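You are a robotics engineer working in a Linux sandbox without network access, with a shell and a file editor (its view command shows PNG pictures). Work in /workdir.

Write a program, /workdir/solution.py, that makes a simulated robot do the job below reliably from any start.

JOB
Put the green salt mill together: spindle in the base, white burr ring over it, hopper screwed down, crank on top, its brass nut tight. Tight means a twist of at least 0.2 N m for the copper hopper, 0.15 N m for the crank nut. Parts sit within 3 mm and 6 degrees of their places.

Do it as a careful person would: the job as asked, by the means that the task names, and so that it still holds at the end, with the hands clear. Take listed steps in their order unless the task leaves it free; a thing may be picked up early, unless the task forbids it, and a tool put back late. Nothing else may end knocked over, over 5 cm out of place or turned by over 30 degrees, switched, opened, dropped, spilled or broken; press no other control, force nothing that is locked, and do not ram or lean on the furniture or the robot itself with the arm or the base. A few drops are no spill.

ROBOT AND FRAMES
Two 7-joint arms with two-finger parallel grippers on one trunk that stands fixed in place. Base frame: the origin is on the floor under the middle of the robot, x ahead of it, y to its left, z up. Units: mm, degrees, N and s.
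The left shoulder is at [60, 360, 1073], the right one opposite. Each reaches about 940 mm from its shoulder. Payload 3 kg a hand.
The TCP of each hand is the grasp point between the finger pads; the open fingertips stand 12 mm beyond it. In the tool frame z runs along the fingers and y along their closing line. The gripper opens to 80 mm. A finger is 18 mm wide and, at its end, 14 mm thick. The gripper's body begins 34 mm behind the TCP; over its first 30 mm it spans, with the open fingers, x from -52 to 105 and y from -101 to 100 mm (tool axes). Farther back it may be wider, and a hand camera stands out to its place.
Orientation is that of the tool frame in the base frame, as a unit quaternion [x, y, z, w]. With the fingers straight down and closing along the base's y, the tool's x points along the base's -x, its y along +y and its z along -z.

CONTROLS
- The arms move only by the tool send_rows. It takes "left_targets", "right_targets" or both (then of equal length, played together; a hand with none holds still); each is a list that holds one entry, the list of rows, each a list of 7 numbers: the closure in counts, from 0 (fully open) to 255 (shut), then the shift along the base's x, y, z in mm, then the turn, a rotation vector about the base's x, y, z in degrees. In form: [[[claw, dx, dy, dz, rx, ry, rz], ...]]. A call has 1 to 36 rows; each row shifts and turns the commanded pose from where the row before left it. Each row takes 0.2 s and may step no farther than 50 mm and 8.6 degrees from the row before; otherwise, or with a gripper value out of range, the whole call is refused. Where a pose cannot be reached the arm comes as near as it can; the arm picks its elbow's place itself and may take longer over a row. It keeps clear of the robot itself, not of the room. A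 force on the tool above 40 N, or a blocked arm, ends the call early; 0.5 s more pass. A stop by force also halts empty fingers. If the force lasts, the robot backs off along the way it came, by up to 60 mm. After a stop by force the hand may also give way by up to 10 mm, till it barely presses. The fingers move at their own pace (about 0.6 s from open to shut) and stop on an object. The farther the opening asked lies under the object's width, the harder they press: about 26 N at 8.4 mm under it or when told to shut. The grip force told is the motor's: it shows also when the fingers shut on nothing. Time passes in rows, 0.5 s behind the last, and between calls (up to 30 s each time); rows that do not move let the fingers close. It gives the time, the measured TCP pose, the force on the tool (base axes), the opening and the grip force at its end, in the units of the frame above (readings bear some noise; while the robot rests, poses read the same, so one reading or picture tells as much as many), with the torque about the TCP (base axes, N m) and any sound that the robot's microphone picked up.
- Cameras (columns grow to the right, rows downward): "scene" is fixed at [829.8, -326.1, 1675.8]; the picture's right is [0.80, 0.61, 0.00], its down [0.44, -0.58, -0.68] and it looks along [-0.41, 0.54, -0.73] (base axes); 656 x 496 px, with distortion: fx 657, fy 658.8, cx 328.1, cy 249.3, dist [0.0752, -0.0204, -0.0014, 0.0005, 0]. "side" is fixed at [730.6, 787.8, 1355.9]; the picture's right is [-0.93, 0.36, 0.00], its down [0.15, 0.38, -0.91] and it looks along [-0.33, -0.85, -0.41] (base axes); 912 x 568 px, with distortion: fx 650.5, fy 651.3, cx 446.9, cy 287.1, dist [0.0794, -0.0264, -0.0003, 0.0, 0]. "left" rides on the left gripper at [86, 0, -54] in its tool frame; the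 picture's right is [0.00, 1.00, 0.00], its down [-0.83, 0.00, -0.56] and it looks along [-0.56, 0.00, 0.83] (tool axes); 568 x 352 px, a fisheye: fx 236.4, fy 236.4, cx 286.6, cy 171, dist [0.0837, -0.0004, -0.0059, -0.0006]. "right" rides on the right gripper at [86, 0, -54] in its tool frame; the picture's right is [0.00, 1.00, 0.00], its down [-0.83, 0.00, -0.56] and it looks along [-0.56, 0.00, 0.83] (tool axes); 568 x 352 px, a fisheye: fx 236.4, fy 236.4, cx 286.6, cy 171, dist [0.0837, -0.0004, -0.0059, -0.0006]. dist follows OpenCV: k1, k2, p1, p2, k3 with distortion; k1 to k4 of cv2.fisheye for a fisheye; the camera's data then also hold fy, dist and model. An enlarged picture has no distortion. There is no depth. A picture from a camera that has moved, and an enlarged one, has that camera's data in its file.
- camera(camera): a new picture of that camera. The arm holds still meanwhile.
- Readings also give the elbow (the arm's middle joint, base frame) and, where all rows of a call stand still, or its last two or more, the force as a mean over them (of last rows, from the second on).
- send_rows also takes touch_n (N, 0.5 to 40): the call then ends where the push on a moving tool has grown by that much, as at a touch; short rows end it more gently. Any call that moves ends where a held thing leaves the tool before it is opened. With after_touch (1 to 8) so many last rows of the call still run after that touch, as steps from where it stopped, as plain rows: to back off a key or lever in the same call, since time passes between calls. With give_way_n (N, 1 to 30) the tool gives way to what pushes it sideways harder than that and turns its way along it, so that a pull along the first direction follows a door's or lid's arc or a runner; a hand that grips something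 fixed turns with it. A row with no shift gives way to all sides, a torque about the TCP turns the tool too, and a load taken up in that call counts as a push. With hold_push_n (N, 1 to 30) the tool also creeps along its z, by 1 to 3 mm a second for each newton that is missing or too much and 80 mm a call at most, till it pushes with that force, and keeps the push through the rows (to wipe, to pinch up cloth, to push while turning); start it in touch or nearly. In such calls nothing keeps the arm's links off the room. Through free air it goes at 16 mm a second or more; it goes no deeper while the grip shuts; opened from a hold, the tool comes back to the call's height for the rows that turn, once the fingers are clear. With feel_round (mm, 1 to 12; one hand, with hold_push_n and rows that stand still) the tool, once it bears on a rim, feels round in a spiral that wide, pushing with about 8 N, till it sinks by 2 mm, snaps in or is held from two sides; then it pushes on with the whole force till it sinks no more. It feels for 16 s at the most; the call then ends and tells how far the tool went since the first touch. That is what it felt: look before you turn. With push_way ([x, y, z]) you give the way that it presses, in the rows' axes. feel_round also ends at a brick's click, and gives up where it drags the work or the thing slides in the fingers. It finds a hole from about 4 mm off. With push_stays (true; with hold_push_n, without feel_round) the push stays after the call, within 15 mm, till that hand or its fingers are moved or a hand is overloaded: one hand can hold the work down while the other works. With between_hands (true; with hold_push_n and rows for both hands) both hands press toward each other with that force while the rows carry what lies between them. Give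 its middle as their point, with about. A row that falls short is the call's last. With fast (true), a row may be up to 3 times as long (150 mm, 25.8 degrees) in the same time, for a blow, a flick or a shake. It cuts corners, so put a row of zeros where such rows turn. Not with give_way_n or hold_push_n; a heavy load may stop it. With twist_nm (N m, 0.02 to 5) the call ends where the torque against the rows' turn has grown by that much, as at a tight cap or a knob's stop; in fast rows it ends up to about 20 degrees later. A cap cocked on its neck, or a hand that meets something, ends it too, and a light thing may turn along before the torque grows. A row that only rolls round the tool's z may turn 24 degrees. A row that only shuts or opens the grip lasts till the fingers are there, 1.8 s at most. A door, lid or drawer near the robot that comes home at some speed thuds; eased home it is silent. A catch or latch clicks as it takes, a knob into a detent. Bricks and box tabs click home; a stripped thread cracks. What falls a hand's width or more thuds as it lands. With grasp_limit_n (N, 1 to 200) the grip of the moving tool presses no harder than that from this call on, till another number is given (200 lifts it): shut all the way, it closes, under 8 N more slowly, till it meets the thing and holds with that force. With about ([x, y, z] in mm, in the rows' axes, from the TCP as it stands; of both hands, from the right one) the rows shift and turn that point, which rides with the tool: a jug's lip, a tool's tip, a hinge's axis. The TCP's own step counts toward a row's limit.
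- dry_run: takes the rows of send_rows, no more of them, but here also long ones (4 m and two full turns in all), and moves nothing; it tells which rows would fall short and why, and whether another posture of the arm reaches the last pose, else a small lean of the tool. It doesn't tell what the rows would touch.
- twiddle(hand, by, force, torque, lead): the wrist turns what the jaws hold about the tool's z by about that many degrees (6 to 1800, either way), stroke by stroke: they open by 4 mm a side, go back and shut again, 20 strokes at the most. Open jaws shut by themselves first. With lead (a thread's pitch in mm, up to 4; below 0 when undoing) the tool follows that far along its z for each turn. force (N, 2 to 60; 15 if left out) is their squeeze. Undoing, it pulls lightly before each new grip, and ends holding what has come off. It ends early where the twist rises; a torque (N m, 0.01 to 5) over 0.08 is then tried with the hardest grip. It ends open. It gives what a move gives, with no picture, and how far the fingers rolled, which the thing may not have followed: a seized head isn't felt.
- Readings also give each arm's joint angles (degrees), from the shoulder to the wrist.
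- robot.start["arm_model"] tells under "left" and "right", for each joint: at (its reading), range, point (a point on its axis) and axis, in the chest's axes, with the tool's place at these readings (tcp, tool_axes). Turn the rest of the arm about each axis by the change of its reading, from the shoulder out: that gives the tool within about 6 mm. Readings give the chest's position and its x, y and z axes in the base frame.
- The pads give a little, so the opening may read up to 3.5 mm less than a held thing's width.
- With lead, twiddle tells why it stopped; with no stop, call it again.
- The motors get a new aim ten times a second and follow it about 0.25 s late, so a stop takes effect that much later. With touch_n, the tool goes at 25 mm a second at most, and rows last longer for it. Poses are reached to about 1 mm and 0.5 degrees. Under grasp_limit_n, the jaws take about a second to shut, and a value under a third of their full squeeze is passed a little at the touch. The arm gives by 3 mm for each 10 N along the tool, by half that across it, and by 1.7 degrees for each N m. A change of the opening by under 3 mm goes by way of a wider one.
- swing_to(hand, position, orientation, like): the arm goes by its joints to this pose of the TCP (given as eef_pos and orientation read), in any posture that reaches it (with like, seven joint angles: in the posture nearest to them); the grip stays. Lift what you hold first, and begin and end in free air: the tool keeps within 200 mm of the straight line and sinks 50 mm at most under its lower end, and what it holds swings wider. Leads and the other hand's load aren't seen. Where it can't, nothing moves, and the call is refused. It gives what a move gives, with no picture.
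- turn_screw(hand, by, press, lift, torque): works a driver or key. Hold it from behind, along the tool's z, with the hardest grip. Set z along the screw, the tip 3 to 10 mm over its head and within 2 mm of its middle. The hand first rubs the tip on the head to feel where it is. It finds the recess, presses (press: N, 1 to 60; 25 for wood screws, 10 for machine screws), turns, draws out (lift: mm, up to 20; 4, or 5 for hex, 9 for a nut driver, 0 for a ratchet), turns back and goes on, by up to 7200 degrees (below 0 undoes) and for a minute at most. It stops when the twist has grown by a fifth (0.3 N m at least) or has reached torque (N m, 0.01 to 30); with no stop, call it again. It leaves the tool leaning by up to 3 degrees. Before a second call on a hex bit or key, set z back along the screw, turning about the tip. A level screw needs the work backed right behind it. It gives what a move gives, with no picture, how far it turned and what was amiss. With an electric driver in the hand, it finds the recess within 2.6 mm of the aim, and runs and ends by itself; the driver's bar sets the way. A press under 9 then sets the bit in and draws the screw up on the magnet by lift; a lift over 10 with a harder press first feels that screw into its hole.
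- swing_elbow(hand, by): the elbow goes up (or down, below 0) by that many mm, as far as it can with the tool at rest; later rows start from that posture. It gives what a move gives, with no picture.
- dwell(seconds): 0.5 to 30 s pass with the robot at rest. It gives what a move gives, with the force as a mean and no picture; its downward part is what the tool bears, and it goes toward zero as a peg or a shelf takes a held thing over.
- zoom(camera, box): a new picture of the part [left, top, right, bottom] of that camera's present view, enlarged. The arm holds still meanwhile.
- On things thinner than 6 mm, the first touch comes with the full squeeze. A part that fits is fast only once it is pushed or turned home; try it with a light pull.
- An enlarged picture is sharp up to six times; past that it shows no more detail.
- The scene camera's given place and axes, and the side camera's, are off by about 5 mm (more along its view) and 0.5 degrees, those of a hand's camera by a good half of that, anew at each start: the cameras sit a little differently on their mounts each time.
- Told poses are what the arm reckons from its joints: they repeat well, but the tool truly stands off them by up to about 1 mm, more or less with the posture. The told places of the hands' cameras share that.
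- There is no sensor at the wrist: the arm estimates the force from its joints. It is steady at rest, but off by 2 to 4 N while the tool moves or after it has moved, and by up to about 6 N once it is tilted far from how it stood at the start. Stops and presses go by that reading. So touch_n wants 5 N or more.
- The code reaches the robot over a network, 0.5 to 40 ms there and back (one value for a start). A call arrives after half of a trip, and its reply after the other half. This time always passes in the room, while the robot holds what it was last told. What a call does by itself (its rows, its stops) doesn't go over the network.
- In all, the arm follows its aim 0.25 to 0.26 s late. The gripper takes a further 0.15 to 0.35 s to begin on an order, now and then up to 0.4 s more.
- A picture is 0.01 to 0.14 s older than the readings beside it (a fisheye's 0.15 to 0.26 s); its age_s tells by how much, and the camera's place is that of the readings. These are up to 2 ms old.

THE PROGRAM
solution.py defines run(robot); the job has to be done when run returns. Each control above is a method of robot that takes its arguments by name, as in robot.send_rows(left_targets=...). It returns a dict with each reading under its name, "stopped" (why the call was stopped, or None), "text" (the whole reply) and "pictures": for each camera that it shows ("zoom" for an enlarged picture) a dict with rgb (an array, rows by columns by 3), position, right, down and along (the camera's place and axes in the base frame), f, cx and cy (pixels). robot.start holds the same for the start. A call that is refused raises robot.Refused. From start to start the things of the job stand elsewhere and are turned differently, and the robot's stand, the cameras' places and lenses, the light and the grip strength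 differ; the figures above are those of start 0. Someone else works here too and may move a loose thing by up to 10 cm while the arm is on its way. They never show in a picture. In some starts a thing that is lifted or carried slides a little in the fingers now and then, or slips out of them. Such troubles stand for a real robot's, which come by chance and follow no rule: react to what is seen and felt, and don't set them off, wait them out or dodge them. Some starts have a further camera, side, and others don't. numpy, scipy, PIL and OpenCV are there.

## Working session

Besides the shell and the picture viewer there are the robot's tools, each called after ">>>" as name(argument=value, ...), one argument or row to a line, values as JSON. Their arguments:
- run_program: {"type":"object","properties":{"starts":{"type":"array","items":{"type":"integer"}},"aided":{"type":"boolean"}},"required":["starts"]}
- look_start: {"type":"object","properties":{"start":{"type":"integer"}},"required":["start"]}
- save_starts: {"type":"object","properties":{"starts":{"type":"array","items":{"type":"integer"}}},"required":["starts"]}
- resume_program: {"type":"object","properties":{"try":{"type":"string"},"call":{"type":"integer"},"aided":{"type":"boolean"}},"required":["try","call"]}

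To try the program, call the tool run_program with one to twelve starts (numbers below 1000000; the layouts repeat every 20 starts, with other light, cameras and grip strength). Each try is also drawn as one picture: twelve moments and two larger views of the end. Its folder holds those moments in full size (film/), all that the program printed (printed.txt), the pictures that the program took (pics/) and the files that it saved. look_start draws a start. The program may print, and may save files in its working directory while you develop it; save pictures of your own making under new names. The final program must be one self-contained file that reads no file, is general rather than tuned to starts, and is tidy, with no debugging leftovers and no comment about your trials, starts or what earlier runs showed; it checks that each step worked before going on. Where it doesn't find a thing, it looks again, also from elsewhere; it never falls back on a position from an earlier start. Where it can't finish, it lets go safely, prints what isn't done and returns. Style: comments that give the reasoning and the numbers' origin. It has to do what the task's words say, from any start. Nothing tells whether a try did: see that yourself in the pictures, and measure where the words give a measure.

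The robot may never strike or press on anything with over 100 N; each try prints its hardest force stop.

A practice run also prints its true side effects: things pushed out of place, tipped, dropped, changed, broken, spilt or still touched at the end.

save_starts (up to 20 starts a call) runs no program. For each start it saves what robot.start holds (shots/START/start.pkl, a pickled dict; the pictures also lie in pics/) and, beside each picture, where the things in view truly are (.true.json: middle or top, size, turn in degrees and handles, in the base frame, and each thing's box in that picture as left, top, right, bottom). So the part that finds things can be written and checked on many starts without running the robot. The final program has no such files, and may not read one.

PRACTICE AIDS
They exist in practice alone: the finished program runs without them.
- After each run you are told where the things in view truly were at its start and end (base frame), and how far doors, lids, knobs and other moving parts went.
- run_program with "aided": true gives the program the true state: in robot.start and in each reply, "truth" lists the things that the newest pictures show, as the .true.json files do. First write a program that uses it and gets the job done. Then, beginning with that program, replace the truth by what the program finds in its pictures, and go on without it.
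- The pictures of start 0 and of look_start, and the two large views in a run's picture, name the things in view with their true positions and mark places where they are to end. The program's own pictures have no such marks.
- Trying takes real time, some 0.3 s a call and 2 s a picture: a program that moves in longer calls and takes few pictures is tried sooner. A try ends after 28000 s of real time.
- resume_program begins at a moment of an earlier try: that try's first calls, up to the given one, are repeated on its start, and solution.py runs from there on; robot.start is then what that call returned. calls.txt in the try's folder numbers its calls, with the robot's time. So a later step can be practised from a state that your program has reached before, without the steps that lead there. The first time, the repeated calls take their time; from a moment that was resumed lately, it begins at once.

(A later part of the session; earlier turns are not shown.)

```bash
cd /workdir && cat src/0_head.py src/1_geometry.py src/2_shapes.py
```

```text
"""Put the salt mill together: spindle, burr ring, hopper, crank, nut."""
import itertools

import cv2
import numpy as np
from scipy.optimize import least_squares
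from scipy.spatial.transform import Rotation

EX, EY, EZ = np.eye(3)


# ---------------------------------------------------------------------------
# Poses
# ---------------------------------------------------------------------------

def unit(v):
    v = np.asarray(v, float)
    return v / np.maximum(np.linalg.norm(v, axis=-1, keepdims=True), 1e-9)


def turn(vector):
    """Rotation matrix (or a stack of them) of a rotation vector in degrees."""
    return Rotation.from_rotvec(np.array(vector, float), degrees=True).as_matrix()


def turn_of(matrix):
    return Rotation.from_matrix(matrix).as_rotvec(degrees=True)


def angle_between(a, b):
    return float(np.degrees(np.arccos(np.clip(unit(a) @ unit(b), -1, 1))))


def swing(a, b):
    """The shortest rotation that takes direction a to direction b."""
    return turn(unit(np.cross(a, b)) * angle_between(a, b))


def bearing(v):
    return float(np.degrees(np.arctan2(v[1], v[0])))


def heading(degrees):
    return turn(EZ * degrees) @ EX


def wrap(angle, period=360.0):
    return (angle + period / 2) % period - period / 2


def apart(a, b):
    """Distance seen from above."""
    return float(np.hypot(a[0] - b[0], a[1] - b[1]))


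class Pose:
    """A place p and axes R. Called with points, it takes them to the parent frame."""

    def __init__(self, p=(0, 0, 0), R=np.eye(3)):
        self.p, self.R = np.array(p, float), np.array(R, float)

    def __call__(self, points):
        return np.asarray(points, float) @ self.R.T + self.p

    def __matmul__(self, other):
        return Pose(self(other.p), self.R @ other.R)

    def inverse(self):
        return Pose(-self.R.T @ self.p, self.R.T)

    def shifted(self, by):
        return Pose(self.p + by, self.R)

    def turned(self, vector, about):
        R = turn(vector)
        return Pose(R @ (self.p - about) + about, R @ self.R)

    @property
    def axis(self):
        return self.R[:, 2]


def raised(pose, height):
    """The pose at that height, if it is lower."""
    return pose.shifted(EZ * max(0, height - pose.p[2]))


def turn_between(a, b):
    return float(np.linalg.norm(turn_of(a.R @ b.R.T)))


# ---------------------------------------------------------------------------
# What the parts look like (mm; each in its own frame, z up from its foot).
# All sizes were measured from enlarged hand camera pictures.
# ---------------------------------------------------------------------------

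class Shape:
    """A thing as the edges that a camera sees of it.

    bodies: (x, outline) of solids of revolution; they hide what is behind them
    rims:   (x, radius, z) of circular edges
    flanks: (x, r0, z0, r1, z1) of cylinders and cones, seen by their two sides
    lines:  (from, to) of straight edges
    boxes:  (low corner, high corner) of further solids
    """
    CELL = 0.125

    def __init__(self, bodies=(), rims=(), flanks=(), lines=(), boxes=()):
        self.bodies, self.rims, self.flanks = list(bodies), list(rims), list(flanks)
        self.boxes = boxes
        self.sections = [(x, self._filled(outline)) for x, outline in bodies]
        self.cloud = self._surface()
        points, tangents = [np.zeros((0, 3))], [np.zeros((0, 3))]
        for x, r, z in rims:
            a = np.linspace(0, 2 * np.pi, int(np.clip(4 * r, 12, 100)), endpoint=False)
            points.append(np.c_[x + r * np.cos(a), r * np.sin(a), z + 0 * a])
            tangents.append(np.c_[-np.sin(a), np.cos(a), 0 * a])
        for a, b in lines:
            along = self._along(a, b)
            points.append(along[0])
            tangents.append(along[1])
        self.points, self.tangents = np.vstack(points), np.vstack(tangents)

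    @staticmethod
    def _along(a, b):
        a, b = np.array(a, float), np.array(b, float)
        n = int(np.clip(np.linalg.norm(b - a) / 1.2, 5, 40))
        return a + (np.arange(n)[:, None] + 1) / (n + 1) * (b - a), np.tile(unit(b - a), (n, 1))

    def _filled(self, outline):
        """The body's section, shrunk by 0.4 mm so that it does not hide its own edges."""
        corners = np.round(np.array(outline) / self.CELL).astype(np.int32)
        width, height = corners.max(0) + 2
        half = cv2.fillPoly(np.zeros((height, width), np.uint8), [corners], 1)
        whole = cv2.erode(np.hstack([half[:, ::-1], half]), np.ones((7, 7)), borderValue=0)
        return whole[:, width:] > 0

    def _surface(self):
        """Points about 5 mm apart all over the solids, for judging clearance."""
        points = [np.zeros((0, 3))]
        for x, outline in self.bodies:
            for a, b in zip(outline, outline[1:] + outline[:1]):
                for r, z in np.linspace(a, b, 1 + int(np.hypot(*np.subtract(a, b)) / 5), False):
                    around = np.linspace(0, 2 * np.pi, 4 + int(1.3 * r), False)
                    points.append(np.c_[x + r * np.cos(around), r * np.sin(around), z + 0 * around])
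        for low, high in self.boxes:
            points.append(list(itertools.product(np.linspace(low[0], high[0], 15),
                                                 *zip(low[1:], high[1:]))))
        return np.vstack(points)

    def topped(self, other, height):
        """This shape with another round one on the same axis, its foot at that height."""
        return Shape(
            self.bodies + [(x, [(r, z + height) for r, z in outline]) for x, outline in other.bodies],
            self.rims + [(x, r, z + height) for x, r, z in other.rims],
            self.flanks + [(x, r0, z0 + height, r1, z1 + height) for x, r0, z0, r1, z1 in other.flanks])

    def hides(self, points, eye):
        way = unit(eye - points)
        hidden = np.zeros(len(points), bool)
        for x, section in self.sections:
            nearest = ((np.array([x, 0, 0]) - points)[:, :2] * way[:, :2]).sum(1)
            nearest /= np.maximum((way[:, :2] ** 2).sum(1), 1e-6)
            first = np.clip(nearest - 90, 0.5, 60)
            steps = (first[:, None] + np.arange(0, 150, 0.75))[..., None]
            q = (points[:, None] + steps * way[:, None]).astype(np.float32) / self.CELL
            r = np.hypot(q[..., 0] - x / self.CELL, q[..., 1]).astype(int)
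            z = q[..., 2].astype(int)
            hidden |= section[np.clip(z, 0, len(section) - 1),
                              np.minimum(r, section.shape[1] - 1)].any(1)
        for low, high in self.boxes:
            with np.errstate(divide="ignore", invalid="ignore"):
                a, b = (np.array(low) - points) / way, (np.array(high) - points) / way
            enters, leaves = np.minimum(a, b).max(1), np.maximum(a, b).min(1)
            hidden |= leaves > np.maximum(enters, 0) + 0.5
        return hidden

    def edges(self, pose, eye, blockers=()):
        """Points and tangents, in the shape's frame, of the edges in sight of the eye."""
        own_eye = pose.inverse()(eye)
        points, tangents = [self.points], [self.tangents]
        for x, r0, z0, r1, z1 in self.flanks:
            dx, dy, height = own_eye - (x, 0, z0)
            grazing = (r0 + (r1 - r0) * height / (z1 - z0)) / max(np.hypot(dx, dy), 1e-6)
            for side in (-1, 1) if abs(grazing) < 1 else ():
                a = np.arctan2(dy, dx) + side * np.arccos(grazing)
                along = self._along((x + r0 * np.cos(a), r0 * np.sin(a), z0),
                                    (x + r1 * np.cos(a), r1 * np.sin(a), z1))
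                points.append(along[0])
                tangents.append(along[1])
        points, tangents = np.vstack(points), np.vstack(tangents)
        seen = ~self.hides(points, own_eye)
        for shape, place in blockers:
            seen &= ~shape.hides((place.inverse() @ pose)(points), place.inverse()(eye))
        return points[seen], tangents[seen]


def hexagon(across_flats, z):
    """Its edges; two of them lie across x."""
    corners = [heading(30 + 60 * k) * across_flats / np.sqrt(3) + EZ * z for k in range(7)]
    return list(zip(corners, corners[1:]))


BASE = Shape(
    bodies=[(0, [(0, 0), (54, 0), (55, 1), (55, 9), (40, 22), (32, 40), (32, 59), (25, 59),
                 (25, 69), (24, 70), (21.5, 70), (20.5, 69), (20.5, 56), (5.5, 56), (4.3, 55),
                 (4.3, 40), (0, 40)])],
    rims=[(0, 54.7, 0.8), (0, 54.9, 9.2), (0, 31.9, 59), (0, 25, 68.9), (0, 24, 70),
          (0, 21.5, 70), (0, 20.4, 68.9), (0, 20.5, 56), (0, 5.5, 56), (0, 4.3, 54.9)],
    flanks=[(0, 32, 40, 32, 59)])
SPINDLE = Shape(
    bodies=[(0, [(0, 0), (3, 0), (4, 1), (4, 13), (15, 13), (7.5, 33), (6, 33), (6, 97.6),
                 (4, 97.6), (4, 107), (3, 107), (3, 115.6), (2, 116.7), (0, 116.7)])],
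    rims=[(0, 15.05, 13.1), (0, 6, 97.6), (0, 2, 116.7)],
    flanks=[(0, 4, 1, 4, 13), (0, 15, 13, 8, 33), (0, 6, 33, 6, 97.6),
            (0, 4.3, 97.6, 4.3, 106), (0, 2.9, 108, 2.9, 115)])
RING = Shape(
    bodies=[(0, [(15.5, 0), (19, 0), (20, 1), (20, 21), (19.3, 22), (16, 22), (14, 10)])],
    rims=[(0, 20, 1), (0, 20, 21), (0, 19.3, 22), (0, 15.95, 22)],
    flanks=[(0, 20, 1, 20, 21)])
HOPPER = Shape(
    bodies=[(0, [(25.5, 0), (29, 0), (29, 17), (27.5, 20), (27.5, 70), (28.5, 72), (27.8, 74),
                 (25.7, 74), (25.7, 30), (16, 14), (25.5, 12)])],
    rims=[(0, 29, 0), (0, 28.45, 71.9), (0, 27.8, 74), (0, 25.75, 74), (0, 10.5, 74),
          (0, 6.6, 74)],
    flanks=[(0, 29, 0, 29, 17), (0, 27.45, 20, 27.45, 70)])
NUT = Shape(
    bodies=[(0, [(0, 0), (12, 0), (12, 12), (7, 17), (0, 17)])],
    rims=[(0, 12, 0.8), (0, 12, 12), (0, 7, 17)],
    flanks=[(0, 12, 1, 12, 12)])
# The spindle's upper end alone: shaft, hexagon and threaded tip.
SPINDLE_END = Shape(
    bodies=[(0, [(0, 60), (6, 60), (6, 97.6), (4.1, 97.6), (4.1, 106.5), (2.9, 107.6),
                 (2.9, 115.6), (2, 116.7), (0, 116.7)])],
    rims=[(0, 6, 97.6), (0, 2, 116.7)],
    flanks=[(0, 6, 90, 6, 97.6), (0, 2.9, 108, 2.9, 115)],
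    lines=hexagon(8.1, 97.7) + hexagon(8.1, 106.7) + hexagon(6.7, 107.7)
    + [(corner, corner + 9 * EZ) for corner, _ in hexagon(8.1, 97.7)])
# The crank's frame is at its hub, x along its arm.
KNOB_X = 80.0
CRANK = Shape(
    bodies=[(0, [(4.5, 0), (11, 0), (11, 10.2), (4.5, 10.2)]),
            (KNOB_X, [(0, 4), (6.5, 4), (7, 12), (11.3, 19), (11.3, 31), (6, 37), (0, 38)])],
    boxes=[((8, -5.7, 0.3), (86.7, 5.7, 3.9))],
    rims=[(0, 10.95, 0), (0, 10.95, 10.2), (KNOB_X, 11.3, 31)],
    flanks=[(0, 10.95, 0, 10.95, 10.2), (KNOB_X, 11.3, 20, 11.3, 31)],
    lines=hexagon(8.4, 10.2)
    + [((10, y, z), (87, y, z)) for y in (-6, 6) for z in (0, 4.2)]
    + [((87.1, -6, z), (87.1, 6, z)) for z in (0, 4.2)])


class Part:
    """A part of the mill.

    tint:  its colour against the table's as log(red / green), log(blue / green)
    width: what the fingers close on
    grips: how far up from its foot the middle of the pads may be, the best first
    entry: the height of its foot over the table just before it meets the mill
    lands: that height once it bears on the mill, and seat: in the finished mill
    lying: the tilt at which it rests on its side
    """

    def __init__(self, name, shape, tint, width=0, grips=(), entry=0, lands=0, seat=0, lying=None):
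        self.name, self.shape, self.tint, self.lying = name, shape, tint, lying
        self.width, self.grips = width, grips
        self.entry, self.lands, self.seat = entry, lands, seat
        self.round = not any(x for x, _ in shape.bodies)
        self.middle = (shape.cloud.min(0) + shape.cloud.max(0)) / 2
        self.radius = float(np.linalg.norm(shape.cloud - self.middle, axis=1).max())
        self.height = float(shape.cloud[:, 2].max())
        # True shapes match 0.7 to 0.95 of their edges and chance arrangements under 0.5;
        # the thin, mirroring spindle matches less, both truly and by chance.
        self.sure = 0.45 if shape is SPINDLE else 0.55

    def resting(self, tilt):
        """Its pose when it rests at that tilt with its middle over the origin."""
        pose = Pose(R=turn(EY * tilt))
        return pose.shifted(-np.r_[pose(self.middle)[:2], pose(self.shape.cloud)[:, 2].min()])


GREEN, COPPER, BRASS, PLAIN = (-0.37, -0.29), (0.44, -0.39), (0.17, -0.45), (0.02, -0.03)
# The spindle's cone stands on the pocket's floor (56), its pin 13 below; the ring is on that
# floor too; the hopper on the shoulder; the crank on the shaft's end; the nut on the crank.
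# Hopper and nut land on their threads, 3.2 turns of 2 mm and 5.5 turns of 1 mm above their seats.
spindle = Part("spindle", SPINDLE, PLAIN, 12, (86, 76, 66, 56), 63, 43, 43, lying=96.1)
ring = Part("burr ring", RING, PLAIN, 40, (20, 15), 76, 56, 56, lying=90)
hopper = Part("hopper", HOPPER, COPPER, 55, (61,), 100, 66, 59.5, lying=90.4)
crank = Part("crank", CRANK, PLAIN, 22, (8,), 164, 140.6, 140.6)
nut = Part("nut", NUT, BRASS, 24, (8,), 165, 156.3, 150.8, lying=90)
PARTS = (spindle, ring, hopper, crank, nut)

# The dark pads run from 5 mm behind the TCP to the fingertips, so their middle is here:
PAD_MIDDLE = 3.5


def pad_edges(width):
    """The outlines of both pads as the hand's camera sees them, in the tool frame."""
    lines = [((8.75, 9.3, -5.2), (8.75, 9.3, 7.8)), ((8.75, 8.15, -5.2), (-8.75, 8.15, -5.2)),
             ((-8.75, 1, -5.2), (-8.75, 8.15, -5.2)), ((8.75, 1, -5.2), (8.75, 8.15, -5.2)),
             ((8.75, 2, 9.85), (8.75, 12, 9.85))]
    return Shape(lines=[[(x, side * (width / 2 + y), z) for x, y, z in line]
                        for line in lines for side in (-1, 1)])


# Boxes in the tool frame: the palm; then a box on its side, the camera, its stalk, the wrist.
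PALM = [((-21, -102, -100), (21, 102, -35)), ((-28, -102, -100), (28, 102, -52))]
BODY = PALM + [((-53, -18, -84), (-21, 18, -43)), ((68, -16, -76), (106, 16, -34)),
               ((28, -8, -100), (70, 8, -62)), ((-45, -32, -300), (45, 32, -98)),
               ((-32, -70, -300), (32, 95, -98))]


def fingers(width):
    boxes = []
    for side in (-1, 1):
        for x, y0, y1, z0, z1 in ((9, 0, 14, -5, 12), (11, 8, 27, -35, -5)):
            ys = sorted((side * (width / 2 + y0), side * (width / 2 + y1)))
            boxes.append(((-x, ys[0], z0), (x, ys[1], z1)))
    return boxes


def low_points(width):
    """Points under each fingertip and under the box on the palm, with 3 mm to spare."""
    def grid(xs, ys, z):
        return np.array(list(itertools.product(np.linspace(*xs, 6), np.linspace(*ys, 6), [z])))
    return [grid((-12, 12), (side * width / 2, side * (width / 2 + 18)), 12) for side in (-1, 1)] \
        + [grid((-60, -40), (-22, 22), -44)]


def corners(boxes):
    return np.array([corner for low, high in boxes for corner in itertools.product(*zip(low, high))])


def gap(boxes, hands, cloud):
    """The least distance (up to 25 mm) from a cloud of points to the boxes of a hand's poses."""
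    low, high = np.array(boxes, np.float32).transpose(1, 0, 2)
    points = np.vstack([hand.inverse()(cloud) for hand in hands]).astype(np.float32)
    points = points[((points > low.min(0) - 25) & (points < high.max(0) + 25)).all(1), None]
    outside = np.maximum(np.maximum(low - points, points - high), 0)
    return float(np.sqrt((outside ** 2).sum(2).min(initial=25 ** 2)))
```

```bash
cd /workdir && cat src/3_vision.py src/4_arm.py
```

```text
# ---------------------------------------------------------------------------
# Seeing: shapes are matched to the edges of a picture. Only an edge's
# direction counts, so the light and the colour cast do not matter.
# ---------------------------------------------------------------------------

def sample(image, where):
    """The image's values at an (n, m, 2) array of pixel places; zero outside it."""
    where = np.asarray(where, np.float32)
    return np.vstack([cv2.remap(image, where[k:k + 30000], None, cv2.INTER_LINEAR)
                      for k in range(0, len(where), 30000)])


def camera_pose(picture):
    axes = np.array([picture["right"], picture["down"], picture["along"]], float).T
    return Pose(picture["position"], Rotation.from_matrix(axes).as_matrix())


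class View:
    """A picture with its camera. In the way, as (shape, pose): its own hand; all blockers."""

    def __init__(self, picture):
        self.rgb = np.asarray(picture["rgb"])
        self.camera = camera_pose(picture)
        self.focal = np.array([picture["f"], picture.get("fy", picture["f"])], np.float32)
        self.centre = np.array([picture["cx"], picture["cy"]], np.float32)
        self.model, self.dist = picture.get("model"), picture.get("dist")
        self.hand, self.blockers, self.tool = [], [], None
        # The root evens out the contrast of black, green and white parts.
        self.tones = np.sqrt(self.rgb.astype(np.float32) / 255 + 0.01)
        self._fields = {}

    def project(self, points):
        q = (np.asarray(points, np.float32) - self.camera.p.astype(np.float32)) \
            @ self.camera.R.astype(np.float32)
        xy = q[..., :2] / np.maximum(q[..., 2:], 1e-3)
        if self.model is not None:
            k = [float(v) for v in self.dist]
            r = np.maximum(np.linalg.norm(xy, axis=-1, keepdims=True), 1e-6)
            if self.model == "fisheye":
                a = np.arctan(r)
                xy = xy / r * a * np.polyval(k[::-1] + [1], a * a)
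            else:
                r2, x, y = np.minimum(r * r, 2), xy[..., :1], xy[..., 1:]
                xy = xy * np.polyval([k[4], k[1], k[0], 1], r2) + np.concatenate(
                    [2 * k[2] * x * y + k[3] * (r2 + 2 * x * x),
                     2 * k[3] * x * y + k[2] * (r2 + 2 * y * y)], axis=-1)
        return xy * self.focal + self.centre

    def contains(self, pixels, margin=3):
        return ((pixels >= margin) & (pixels < np.array(self.rgb.shape[1::-1]) - margin)).all(-1)

    def scale(self, point):
        """Pixels for each mm at that point."""
        offset = point - self.camera.p
        depth = np.linalg.norm(offset) if self.model == "fisheye" else offset @ self.camera.axis
        return float(self.focal[0] / max(depth, 20))

    def normals(self, points, tangents):
        along = unit(self.project(points + 0.25 * tangents) - self.project(points - 0.25 * tangents))
        return along[..., ::-1] * (-1, 1)

    def field(self, spread):
        """Edge directions as doubled angles, of length up to 1, smeared over spread pixels."""
        spread = 2 ** (round(2 * np.log2(spread)) / 2) if spread > 0.8 else 0
        if 0 not in self._fields:
            smooth = cv2.GaussianBlur(self.tones, (0, 0), 0.9)
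            gx = cv2.Sobel(smooth, cv2.CV_32F, 1, 0) / 8
            gy = cv2.Sobel(smooth, cv2.CV_32F, 0, 1) / 8
            power = (gx * gx + gy * gy).sum(2)
            # Most of any picture is blank, so the median is its grain.
            grain = 6 * np.median(power) + 1e-5
            self._fields[0] = (np.dstack([(gx * gx - gy * gy).sum(2), (2 * gx * gy).sum(2)])
                               / (power + grain)[..., None]).astype(np.float32)
        if spread not in self._fields:
            self._fields[spread] = cv2.GaussianBlur(self._fields[0], (0, 0), spread)
        return self._fields[spread]

    def roughness(self):
        """0 where the picture is blank or softly shaded, up to 1 on the edges of things."""
        smooth = cv2.GaussianBlur(self.tones, (0, 0), 1.2)
        slope = np.hypot(*(cv2.Sobel(smooth, cv2.CV_32F, k, 1 - k) / 8 for k in (0, 1))).max(2)
        return np.clip((slope - 3 * np.median(slope) - 0.001) / 0.005, 0, 1)

    def paleness(self):
        """1 where the picture is about as light as the white table top."""
        light = cv2.GaussianBlur(self.tones.min(2), (0, 0), 2)
        return (light > 0.78 * np.percentile(light, 88)).astype(np.float32)

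    def around(self, image, points, mm):
        """An image's mean within about mm of the points."""
        spread = mm * self.scale(points.mean(0))
        return sample(cv2.GaussianBlur(image, (0, 0), spread), self.project(points)[:, None])[:, 0]

    def agreement(self, points, tangents, slack=0.0):
        """For (n, m, 3) edge points: how well the picture's edges run along them, -1 to 1."""
        normal = self.normals(points, tangents)
        found = sample(self.field(slack * self.scale(points.reshape(-1, 3).mean(0))),
                       self.project(points))
        return (found[..., 0] * (normal[..., 0] ** 2 - normal[..., 1] ** 2)
                + found[..., 1] * 2 * normal[..., 0] * normal[..., 1])

    def nearest_edges(self, pixels, normals, reach):
        """Offset along each normal to the best edge within reach pixels, and its weight."""
        steps = np.arange(-reach - 1, reach + 1.01, 0.5)
        if "smooth" not in self._fields:
            self._fields["smooth"] = cv2.GaussianBlur(self.tones, (0, 0), 1.0)
        values = sample(self._fields["smooth"], pixels[:, None] + steps[:, None] * normals[:, None])
        slope, steps = np.linalg.norm(values[:, 2:] - values[:, :-2], axis=2), steps[1:-1]
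        peaks = slope[:, 1:-1] * ((slope[:, 1:-1] >= slope[:, 2:]) & (slope[:, 1:-1] > slope[:, :-2]))
        best = (peaks * np.exp(-0.5 * (steps[1:-1] / reach) ** 2)).argmax(1)
        rows = np.arange(len(pixels))
        a, b, c = slope[rows, best], slope[rows, best + 1], slope[rows, best + 2]
        offset = steps[best + 1] + np.clip(0.25 * (a - c) / np.minimum(a - 2 * b + c, -1e-9), -0.5, 0.5)
        there = sample(self.field(0), (pixels + offset[:, None] * normals)[:, None])[:, 0]
        along = (there[:, 0] * (normals[:, 0] ** 2 - normals[:, 1] ** 2)
                 + there[:, 1] * 2 * normals[:, 0] * normals[:, 1])
        return offset, np.clip(along, 0, 1) ** 2 * (peaks[rows, best] > 0)

    def edges_of(self, shape, pose):
        points, tangents = shape.edges(pose, self.camera.p, self.blockers)
        inside = self.contains(self.project(pose(points)))
        return points[inside], tangents[inside]


class Freedom:
    """One way in which a pose is unsure: a shift along, or with `about` a turn round, a way.

    span is how far to search on either side; the fit takes half of it as the likely error.
    """

    def __init__(self, way, span, about=None):
        self.way, self.span, self.about = unit(way), span, about

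    def moved(self, pose, by):
        if self.about is None:
            return pose.shifted(self.way * by)
        return pose.turned(self.way * by, self.about)

    def rate(self, points):
        if self.about is None:
            return np.tile(self.way, (len(points), 1))
        return np.cross(self.way, points - self.about) * np.pi / 180


def shifts(*spans, axes=np.eye(3)):
    return [Freedom(axes[:, k], span) for k, span in enumerate(spans) if span]


def match(shape, pose, views):
    """The share of the shape's visible edges that the pictures confirm."""
    scores = []
    for view in views:
        points, tangents = view.edges_of(shape, pose)
        if len(points):
            scores.append(view.agreement(pose(points)[None], (tangents @ pose.R.T)[None])[0])
    return float(np.hstack(scores).mean()) if sum(map(len, scores)) > 15 else 0.0


def scan(shape, pose, views, freedoms, step, keep=1):
    """The best poses on a grid whose neighbours lie about step mm apart."""
    edges = [(view, *view.edges_of(shape, pose)) for view in views]
    edges = [(view, points[::1 + len(points) // 150], tangents[::1 + len(points) // 150])
             for view, points, tangents in edges if len(points)]
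    if not edges:
        return [pose]
    cloud = pose(np.vstack([points for _, points, _ in edges]))
    R, p, sizes = pose.R[None], pose.p[None], []
    for freedom in freedoms:
        speed = np.sqrt((freedom.rate(cloud) ** 2).sum(1).mean())
        n = int(round(freedom.span * speed / step))
        moves = [freedom.moved(Pose(), by)
                 for by in np.linspace(-1, 1, 2 * n + 1) * freedom.span * (n > 0)]
        turns, places = np.array([m.R for m in moves]), np.array([m.p for m in moves])
        p = (np.einsum("mij,nj->nmi", turns, p) + places).reshape(-1, 3)
        R = np.einsum("mij,njk->nmik", turns, R).reshape(-1, 3, 3)
        sizes.append(len(moves))
    score = np.zeros(len(p))
    for view, points, tangents in edges:
        for k in range(0, len(p), 4000):
            axes = R[k:k + 4000].transpose(0, 2, 1)
            score[k:k + 4000] += view.agreement(points @ axes + p[k:k + 4000, None],
                                                tangents @ axes, 0.6 * step).sum(1)
    cells = np.array(np.unravel_index(np.arange(len(p)), sizes)).T
    best = []
    while len(best) < keep and np.isfinite(score.max()):
        k = score.argmax()
        best.append(Pose(p[k], R[k]))
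        score[np.abs(cells - cells[k]).max(1) <= 1] = -np.inf
    return best


def refine(shape, pose, views, freedoms, reach):
    """Draw the shape's edges onto the nearest picture edges, from reach mm down to 0.3."""
    total = np.zeros(len(freedoms))
    likely = np.diag([2 / freedom.span for freedom in freedoms])
    edges = [(view, *view.edges_of(shape, pose)) for view in views]
    for width in np.geomspace(max(reach, 0.3), 0.3, 5):
        rates, offsets, weights = [], [], []
        for view, points, tangents in edges:
            if len(points) < 5:
                continue
            points, scale = pose(points), view.scale(pose(points).mean(0))
            pixels, normals = view.project(points), view.normals(points, tangents @ pose.R.T)
            offset, weight = view.nearest_edges(pixels, normals, max(2, round(width * scale)))
            noise = max(0.6, 0.25 * width * scale)
            rates.append(np.array([((view.project(points + 0.1 * freedom.rate(points)) - pixels)
                                    * normals).sum(1) * 10 for freedom in freedoms]).T / noise)
            offsets.append(offset / noise)
            weights.append(weight)
        if not rates:
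            break
        rates, offsets, weights = np.vstack(rates), np.hstack(offsets), np.hstack(weights)
        move = np.zeros(len(freedoms))
        for _ in range(8):
            # Neighbouring points err alike, so each counts as a tenth of a measurement.
            w = np.sqrt(0.1 * weights / (1 + (rates @ move - offsets) ** 2))
            move = np.linalg.lstsq(np.vstack([rates * w[:, None], likely]),
                                   np.r_[offsets * w, -likely @ total], rcond=None)[0]
        for freedom, by in zip(freedoms, move):
            pose = freedom.moved(pose, by)
        total += move
    return pose


def fit(shape, guess, views, freedoms, step=1.0, keep=4):
    """The pose near the guess that suits the pictures best, and how well it does."""
    poses = [refine(shape, pose, views, freedoms, step)
             for pose in scan(shape, guess, views, freedoms, step, keep)]
    scores = [match(shape, pose, views) for pose in poses]
    pose = refine(shape, poses[int(np.argmax(scores))], views, freedoms, 0.4)
    return pose, match(shape, pose, views)


def spots(shape, rest, view, places, is_round, step, keep):
    """The likeliest poses of a resting shape among places on the table, step mm apart."""
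    # Counted from the direction to the camera, a shape looks much the same at all places.
    away = turn(EZ * np.degrees(np.arctan2(*(places - view.camera.p).T[1::-1]))[:, None])
    typical = np.argsort(np.linalg.norm(places - view.camera.p, axis=1))[len(places) // 2]
    reach = np.sqrt((rest(shape.cloud)[:, :2] ** 2).sum(1).mean())
    spins = [0] if is_round else np.linspace(0, 360, int(2 * np.pi * reach / step), False)
    models = [Pose(R=turn(EZ * spin)) @ rest for spin in spins]
    scores = []
    for model in models:
        points, tangents = shape.edges(Pose(places[typical], away[typical]) @ model, view.camera.p)
        some = slice(None, None, 1 + len(points) // (90 if is_round else 60))
        axes = away.transpose(0, 2, 1)
        scores.append(view.agreement(model(points[some]) @ axes + places[:, None],
                                     tangents[some] @ model.R.T @ axes, 0.5 * step).mean(1))
    score, spin = np.max(scores, axis=0), np.argmax(scores, axis=0)
    best = []
    while len(best) < keep and score.max() > 0:
        k = score.argmax()
        best.append(Pose(places[k], away[k]) @ models[spin[k]])
        score[np.linalg.norm(places - places[k], axis=1) < 12] = 0
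    return best


def tint_of(shape, pose, view):
    """The shape's colour against that of the table round it."""
    points = shape.cloud[::1 + len(shape.cloud) // 300]
    points = pose(points[~shape.hides(points, pose.inverse()(view.camera.p))])
    middle = np.r_[points.mean(0)[:2], points[:, 2].min()]
    around = np.array([middle + r * heading(a) for a in range(0, 360, 10) for r in (45, 70, 95)])
    colours = []
    for where in view.project(points), view.project(around):
        where = where[view.contains(where)].astype(int)
        colours.append(np.log(view.rgb[where[:, 1], where[:, 0]] + 8.0).reshape(-1, 3))
    if min(map(len, colours)) < 3:
        return np.full(2, np.inf)
    # The table is the brighter half of the surroundings; the rest is shadow, floor or things.
    table = colours[1][colours[1].sum(1) >= np.median(colours[1].sum(1))]
    own, white = (np.median(c[:, [0, 2]] - c[:, [1]], axis=0) for c in (colours[0], table))
    return own - white


# ---------------------------------------------------------------------------
# Moving
# ---------------------------------------------------------------------------

DOWN = np.diag([-1.0, 1.0, -1.0])     # fingers down, closing along the base's y
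SHUT = 255


class Trouble(Exception):
    """A step did not go as planned."""


def facing(yaw, tilt=0.0):
    """Fingers down, turned by yaw; with tilt they point ahead, the camera passing under."""
    return turn(EZ * yaw) @ DOWN @ turn(-EY * tilt)


def closure_for(width):
    return int(round(SHUT * (1 - min(width, 80) / 80)))


def opening_for(part):
    return part.width + 16


def wrist_of(hand):
    return hand(-210 * EZ)


class Arm:
    def __init__(self, robot, name, readings):
        self.robot, self.name, self.readings = robot, name, readings
        self.side = 1 if name == "left" else -1
        self.shoulder = np.array(readings["chest position"]) + robot.start["arm_model"][name]["point"][0]
        self.fisheye = View(robot.start["pictures"][name])
        self.aim = self.pose          # the commanded pose, which rows start from
        self.closure = 0
        self.part = self.held = None  # what it holds, and that part's pose in the tool frame
        self.misses = 0               # insertions tried with this grip
        self.told_mount = self.mount = self.pose.inverse() @ self.fisheye.camera
        self.calibrated = self.at_rest = False

    @property
    def pose(self):
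        return Pose(self.readings[self.name + "_eef_pos"],
                    Rotation.from_quat(self.readings[self.name + "_orientation"]).as_matrix())

    @property
    def width(self):
        return self.readings[self.name + "_width"]

    @property
    def force(self):
        return np.array(self.readings[self.name + "_wrist_force"])

    @property
    def torque(self):
        return np.array(self.readings[self.name + "_ft_torque"])

    def call(self, control, **arguments):
        reply = getattr(self.robot, control)(**arguments)
        self.readings.update(reply)
        self.at_rest = False
        return reply

    def rest(self, seconds=0.8):
        """A picture is up to 0.26 s older than its pose, so the arm must have settled."""
        if not self.at_rest:
            self.call("dwell", seconds=seconds)
            self.at_rest = True

    def easy_yaw(self, point):
        """The yaw at which the last joint is in the middle of its range (+-164) there."""
        return bearing(np.asarray(point) - self.shoulder) - 45 * self.side

    def yaw_of(self, pose):
        """A pose's turn about its own axis, counted so as not to pass the joint's stop."""
        level = swing(pose.axis, -EZ) @ pose.R
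        middle = self.easy_yaw(pose.p)
        return middle + wrap(bearing(-level[:, 0]) - middle)

    def rows_to(self, start, goal, step, turn_step=8.0, eased=False):
        yaws = self.yaw_of(start), self.yaw_of(goal)
        leans = turn_of(swing(-EZ, start.axis)), turn_of(swing(-EZ, goal.axis))
        degrees = np.hypot(yaws[1] - yaws[0], np.linalg.norm(leans[1] - leans[0]))
        n = int(max(1, np.ceil(np.linalg.norm(goal.p - start.p) / step), np.ceil(degrees / turn_step)))
        # Half steps at both ends ease the hand in and out of the move.
        shares = np.r_[0, (np.arange(n) + 0.5) / n, 1] if eased else np.linspace(0, 1, n + 1)
        axes = [turn(leans[0] + s * (leans[1] - leans[0])) @ facing(yaws[0] + s * (yaws[1] - yaws[0]))
                for s in shares]
        return [[self.closure, *(goal.p - start.p) * (shares[k + 1] - shares[k]),
                 *turn_of(axes[k + 1] @ axes[k].T)] for k in range(len(shares) - 1)]

    def play(self, rows, **options):
        """Send rows; returns why they were stopped, or None."""
        for k in range(0, len(rows), 36):
            part = [[float(v) for v in row] for row in rows[k:k + 36]]
            stopped = self.call("send_rows", **{self.name + "_targets": [part]}, **options)["stopped"]
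            for row in part:
                self.aim = Pose(self.aim.p + row[1:4], turn(row[4:]) @ self.aim.R)
            if stopped or "hold_push_n" in options or "give_way_n" in options:
                self.aim = self.pose
            if stopped:
                return stopped
        return None

    def can_reach(self, *goals):
        rows, start = [], self.aim
        for goal in goals:
            rows, start = rows + self.rows_to(start, goal, 400, 45), goal
        try:
            reply = self.robot.dry_run(**{self.name + "_targets": [np.array(rows).tolist()]})
        except self.robot.Refused:
            return False
        return "fall short" not in reply["text"]

    def still(self, n=1):
        return [[self.closure, 0, 0, 0, 0, 0, 0]] * n

    def move(self, goal, step=35.0, turn_step=8.0, **options):
        return self.play(self.rows_to(self.aim, goal, step, turn_step), **options)

    def go(self, *goals, step=35.0):
        """Move through free air; being stopped or falling short is trouble."""
        rows, start = [], self.aim
        for goal in goals:
            rows, start = rows + self.rows_to(start, goal, step, eased=True), goal
        stopped = self.play(rows + self.still())
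        if stopped:
            raise Trouble(f"the {self.name} arm was stopped: {stopped}")
        if np.linalg.norm(self.pose.p - start.p) > 6 or turn_between(self.pose, start) > 3:
            self.aim = self.pose
            raise Trouble(f"the {self.name} arm fell short of its goal")

    def feel_to(self, goal, force=10, step=5.0):
        """Move slowly; a touch ends the move. Returns how far short of the goal it is."""
        self.move(goal, step, turn_step=3, touch_n=force)
        return float(np.linalg.norm(self.pose.p - goal.p))

    def creep(self, goal):
        still = np.linalg.norm(goal.p - self.aim.p) < 0.1 and turn_between(goal, self.aim) < 0.1
        if not still and self.feel_to(goal) > 3:
            raise Trouble(f"the {self.name} hand met something on its way")

    def settle_at(self, goal, tolerance=0.4):
        """The joints stick about 0.5 mm off their aim; come again until it is less."""
        for _ in range(4):
            self.rest()
            error = goal.p - self.pose.p
            if np.linalg.norm(error[:2]) < tolerance and abs(error[2]) < 1:
                return
            lean = turn_of(goal.R @ self.pose.R.T)
            if np.linalg.norm(error) > 0.9 or np.linalg.norm(lean) > 0.4:
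                self.aim = self.pose
            self.play(self.rows_to(self.aim, goal.shifted(3 * EZ), 5)
                      + self.rows_to(goal.shifted(3 * EZ), goal, 1.5))
        self.rest()

    def open_to(self, width):
        self.closure = closure_for(width)
        self.play(self.still(2))

    def shut(self, force=200):
        self.closure = SHUT
        self.play(self.still(3), grasp_limit_n=force)

    def let_go(self):
        self.open_to(opening_for(self.part))
        self.part = None

    def grips(self, part):
        """Whether the fingers are shut on something as wide as the part (they read a bit less)."""
        return self.closure == SHUT and -4 < self.width - part.width < 2

    def zoom(self, middle, half):
        """An enlarged picture of the hand's camera, half pixels to each side of middle."""
        self.rest()
        size = np.array(self.fisheye.rgb.shape[1::-1])
        half = float(np.clip(half, 30, size.min() / 2 - 1))
        middle = np.clip(middle, half, size - half)
        box = [int(round(v)) for v in (*(middle - half), *(middle + half))]
        view = View(self.robot.zoom(camera=self.name, box=box)["pictures"]["zoom"])
        # The camera's axes are told with one more digit than the tool's.
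        view.tool = Pose(self.pose.p, view.camera.R @ self.told_mount.R.T)
        view.camera = view.tool @ self.mount
        view.hand = [(Shape(boxes=PALM + fingers(self.width)), view.tool)]
        if self.part:
            view.hand.append((self.part.shape, view.tool @ self.held))
        return view

    def look(self, point, radius):
        """An enlarged picture of what lies within radius mm of a point."""
        self.rest()
        self.fisheye.camera = self.pose @ self.mount
        return self.zoom(self.fisheye.project(point), radius * self.fisheye.scale(point))

    def calibrate(self):
        """The camera sits some 3 mm off its told place; the pads show by how much."""
        if not self.calibrated:
            self.open_to(80)
            view = self.look(self.pose.p, 62)
            seen, score = fit(pad_edges(self.width), view.tool, [view], shifts(9, 9, 9))
            if score < 0.55:
                raise Trouble(f"the {self.name} camera does not make out its own fingers")
            self.mount = self.mount.shifted(-view.tool.inverse()(seen.p))
            self.calibrated = True
```

```bash
cd /workdir && cat src/5_table.py
```

```text
# ---------------------------------------------------------------------------
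# Keeping track of what stands where
# ---------------------------------------------------------------------------

def table_grid(view, middle, radius, step):
    """Places step mm apart round the middle, at its height, that the view shows."""
    ticks = np.arange(-radius, radius, step)
    places = middle + np.array(np.meshgrid(ticks, ticks, [0])).reshape(3, -1).T
    ahead = (places - view.camera.p) @ view.camera.axis > 50
    return places[ahead & view.contains(view.project(places))]


def has_tint(part, pose, view):
    """Against the table a part's colour stays within 0.12 of its tint in any light."""
    return part.tint is None or np.abs(tint_of(part.shape, pose, view) - part.tint).max() < 0.17


class Table:
    """The things as last seen. The mill is the base with what has been fixed to it for good."""

    def __init__(self):
        self.mill = Part("mill", BASE, GREEN)
        self.middle = None      # where the mill was last seen, at the height of the table
        self.places = {}        # poses of the mill and of the loose parts
        self.riders = {}        # poses, from the mill's middle, of the parts that are on it
        self.footing = []       # places where things have stood, so that there is table

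    @property
    def level(self):
        return self.middle[2]

    def note(self, part, pose):
        self.places[part] = pose
        if part is self.mill:
            self.middle = pose.p
        place = np.r_[pose(part.middle)[:2], self.level]
        if all(apart(place, known) > 25 for known in self.footing):
            self.footing.append(place)

    def fix(self, part):
        """From now on the part counts as a piece of the mill's own shape."""
        del self.riders[part], self.places[self.mill]
        self.mill = Part("mill", self.mill.shape.topped(part.shape, part.seat), None)
        self.note(self.mill, Pose(self.middle))

    def pose_of(self, part):
        return self.places.get(part) or Pose(self.middle) @ self.riders[part]

    def things(self, but=None):
        parts = [*self.places, *(self.riders if self.mill in self.places else ())]
        return [(part.shape, self.pose_of(part)) for part in parts if part is not but]

    def cloud(self, but=None):
        return np.vstack([np.zeros((0, 3))] + [pose(shape.cloud) for shape, pose in self.things(but)])

    def fit(self, part, guess, view, freedoms, step, shape=None):
        view.blockers = view.hand + self.things(but=part)
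        return fit(shape or part.shape, guess, [view], freedoms, step)

    def locate(self, part, guess, view, span, rise=0):
        """Fit a thing that rests on the table, up to span mm from the guess."""
        guess = guess.shifted(EZ * (self.level - guess(part.shape.cloud)[:, 2].min()))
        freedoms = shifts(span, span, rise)
        if not part.round or abs(guess.axis[2]) < 0.9:
            freedoms.insert(0, Freedom(EZ, 1.5 * span, guess(part.middle)))
        step = np.clip(2.5 / view.scale(guess.p), 1, 2)
        return self.fit(part, guess, view, freedoms, step)

    def in_sight(self, part, pose, view):
        view.blockers = view.hand + self.things(but=part)
        return len(view.edges_of(part.shape, pose)[0]) > 0.6 * len(part.shape.edges(pose, view.camera.p)[0])

    def review(self, view):
        """Check off all that the view should show, and forget what is no longer there."""
        for part in [part for part, pose in self.places.items() if self.in_sight(part, pose, view)]:
            pose, score = self.locate(part, self.places.pop(part), view, 6)
            if score > part.sure - 0.1:
                self.note(part, pose)

    def unexplained(self, view):
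        """The view's roughness with all known things wiped out."""
        rough = view.roughness()
        for shape, pose in self.things():
            points = pose(shape.cloud)
            if ((points - view.camera.p) @ view.camera.axis).min() > 20:
                hull = cv2.convexHull(view.project(points).astype(np.int32))
                cv2.fillPoly(rough, [hull], 0)
                cv2.polylines(rough, [hull], True, 0, 9)
        return rough

    def candidates(self, part, views, tilt):
        """(score, pose), the best first, where the views may show the part resting at that tilt."""
        rest, found = part.resting(tilt), []
        is_round = part.round and tilt % 180 == 0
        step = min(part.radius / 5, 4 if is_round else 5)
        for view in views:
            # Only places on the table with unexplained edges near them are tried.
            places = table_grid(view, self.middle, 450, step)
            if len(places):
                places = places[(view.around(self.unexplained(view), places + rest(part.middle), 8) > 0.04)
                                & (view.around(view.paleness(), places, part.radius) > 0.15)]
            for guess in spots(part.shape, rest, view, places, is_round, step, 10) if len(places) else ():
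                if has_tint(part, guess, view) and self.in_sight(part, guess, view):
                    pose, score = self.locate(part, guess, view, step)
                    found.append((score, pose))
        found.sort(key=lambda candidate: -candidate[0])
        return [(score, pose) for k, (score, pose) in enumerate(found) if score > part.sure - 0.1
                and all(apart(pose.p, better.p) > 10 for _, better in found[:k])]

    def spot_base(self, view):
        """Find the base on a table of unknown height; its size tells how far off it is."""
        best = self.mill.sure, None
        for level in range(720, 1100, 40):
            places = table_grid(view, np.array([550.0, 0, level]), 550, 8)
            for guess in spots(BASE, Pose(), view, places, True, 8, 2) if len(places) else ():
                if has_tint(self.mill, guess, view) and self.in_sight(self.mill, guess, view):
                    along = Freedom(guess.p - view.camera.p, 30)
                    pose, score = fit(BASE, guess, [view], [along] + shifts(5, 5), 3)
                    best = max(best, (score, pose), key=lambda candidate: candidate[0])
        if best[1]:
            self.note(self.mill, best[1])

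    def clutter(self, view, rough, points):
        """How much the view shows under those points that is no part, such as a plate's rim.

        The other things on this table are at most 25 mm high.
        """
        points = points[points[:, 2] < self.level + 28] * (1, 1, 0) + EZ * self.level
        if not len(points):
            return 0.0
        return float(sample(rough, view.project([points + z * EZ for z in (0, 7, 14, 21)])).mean())
```

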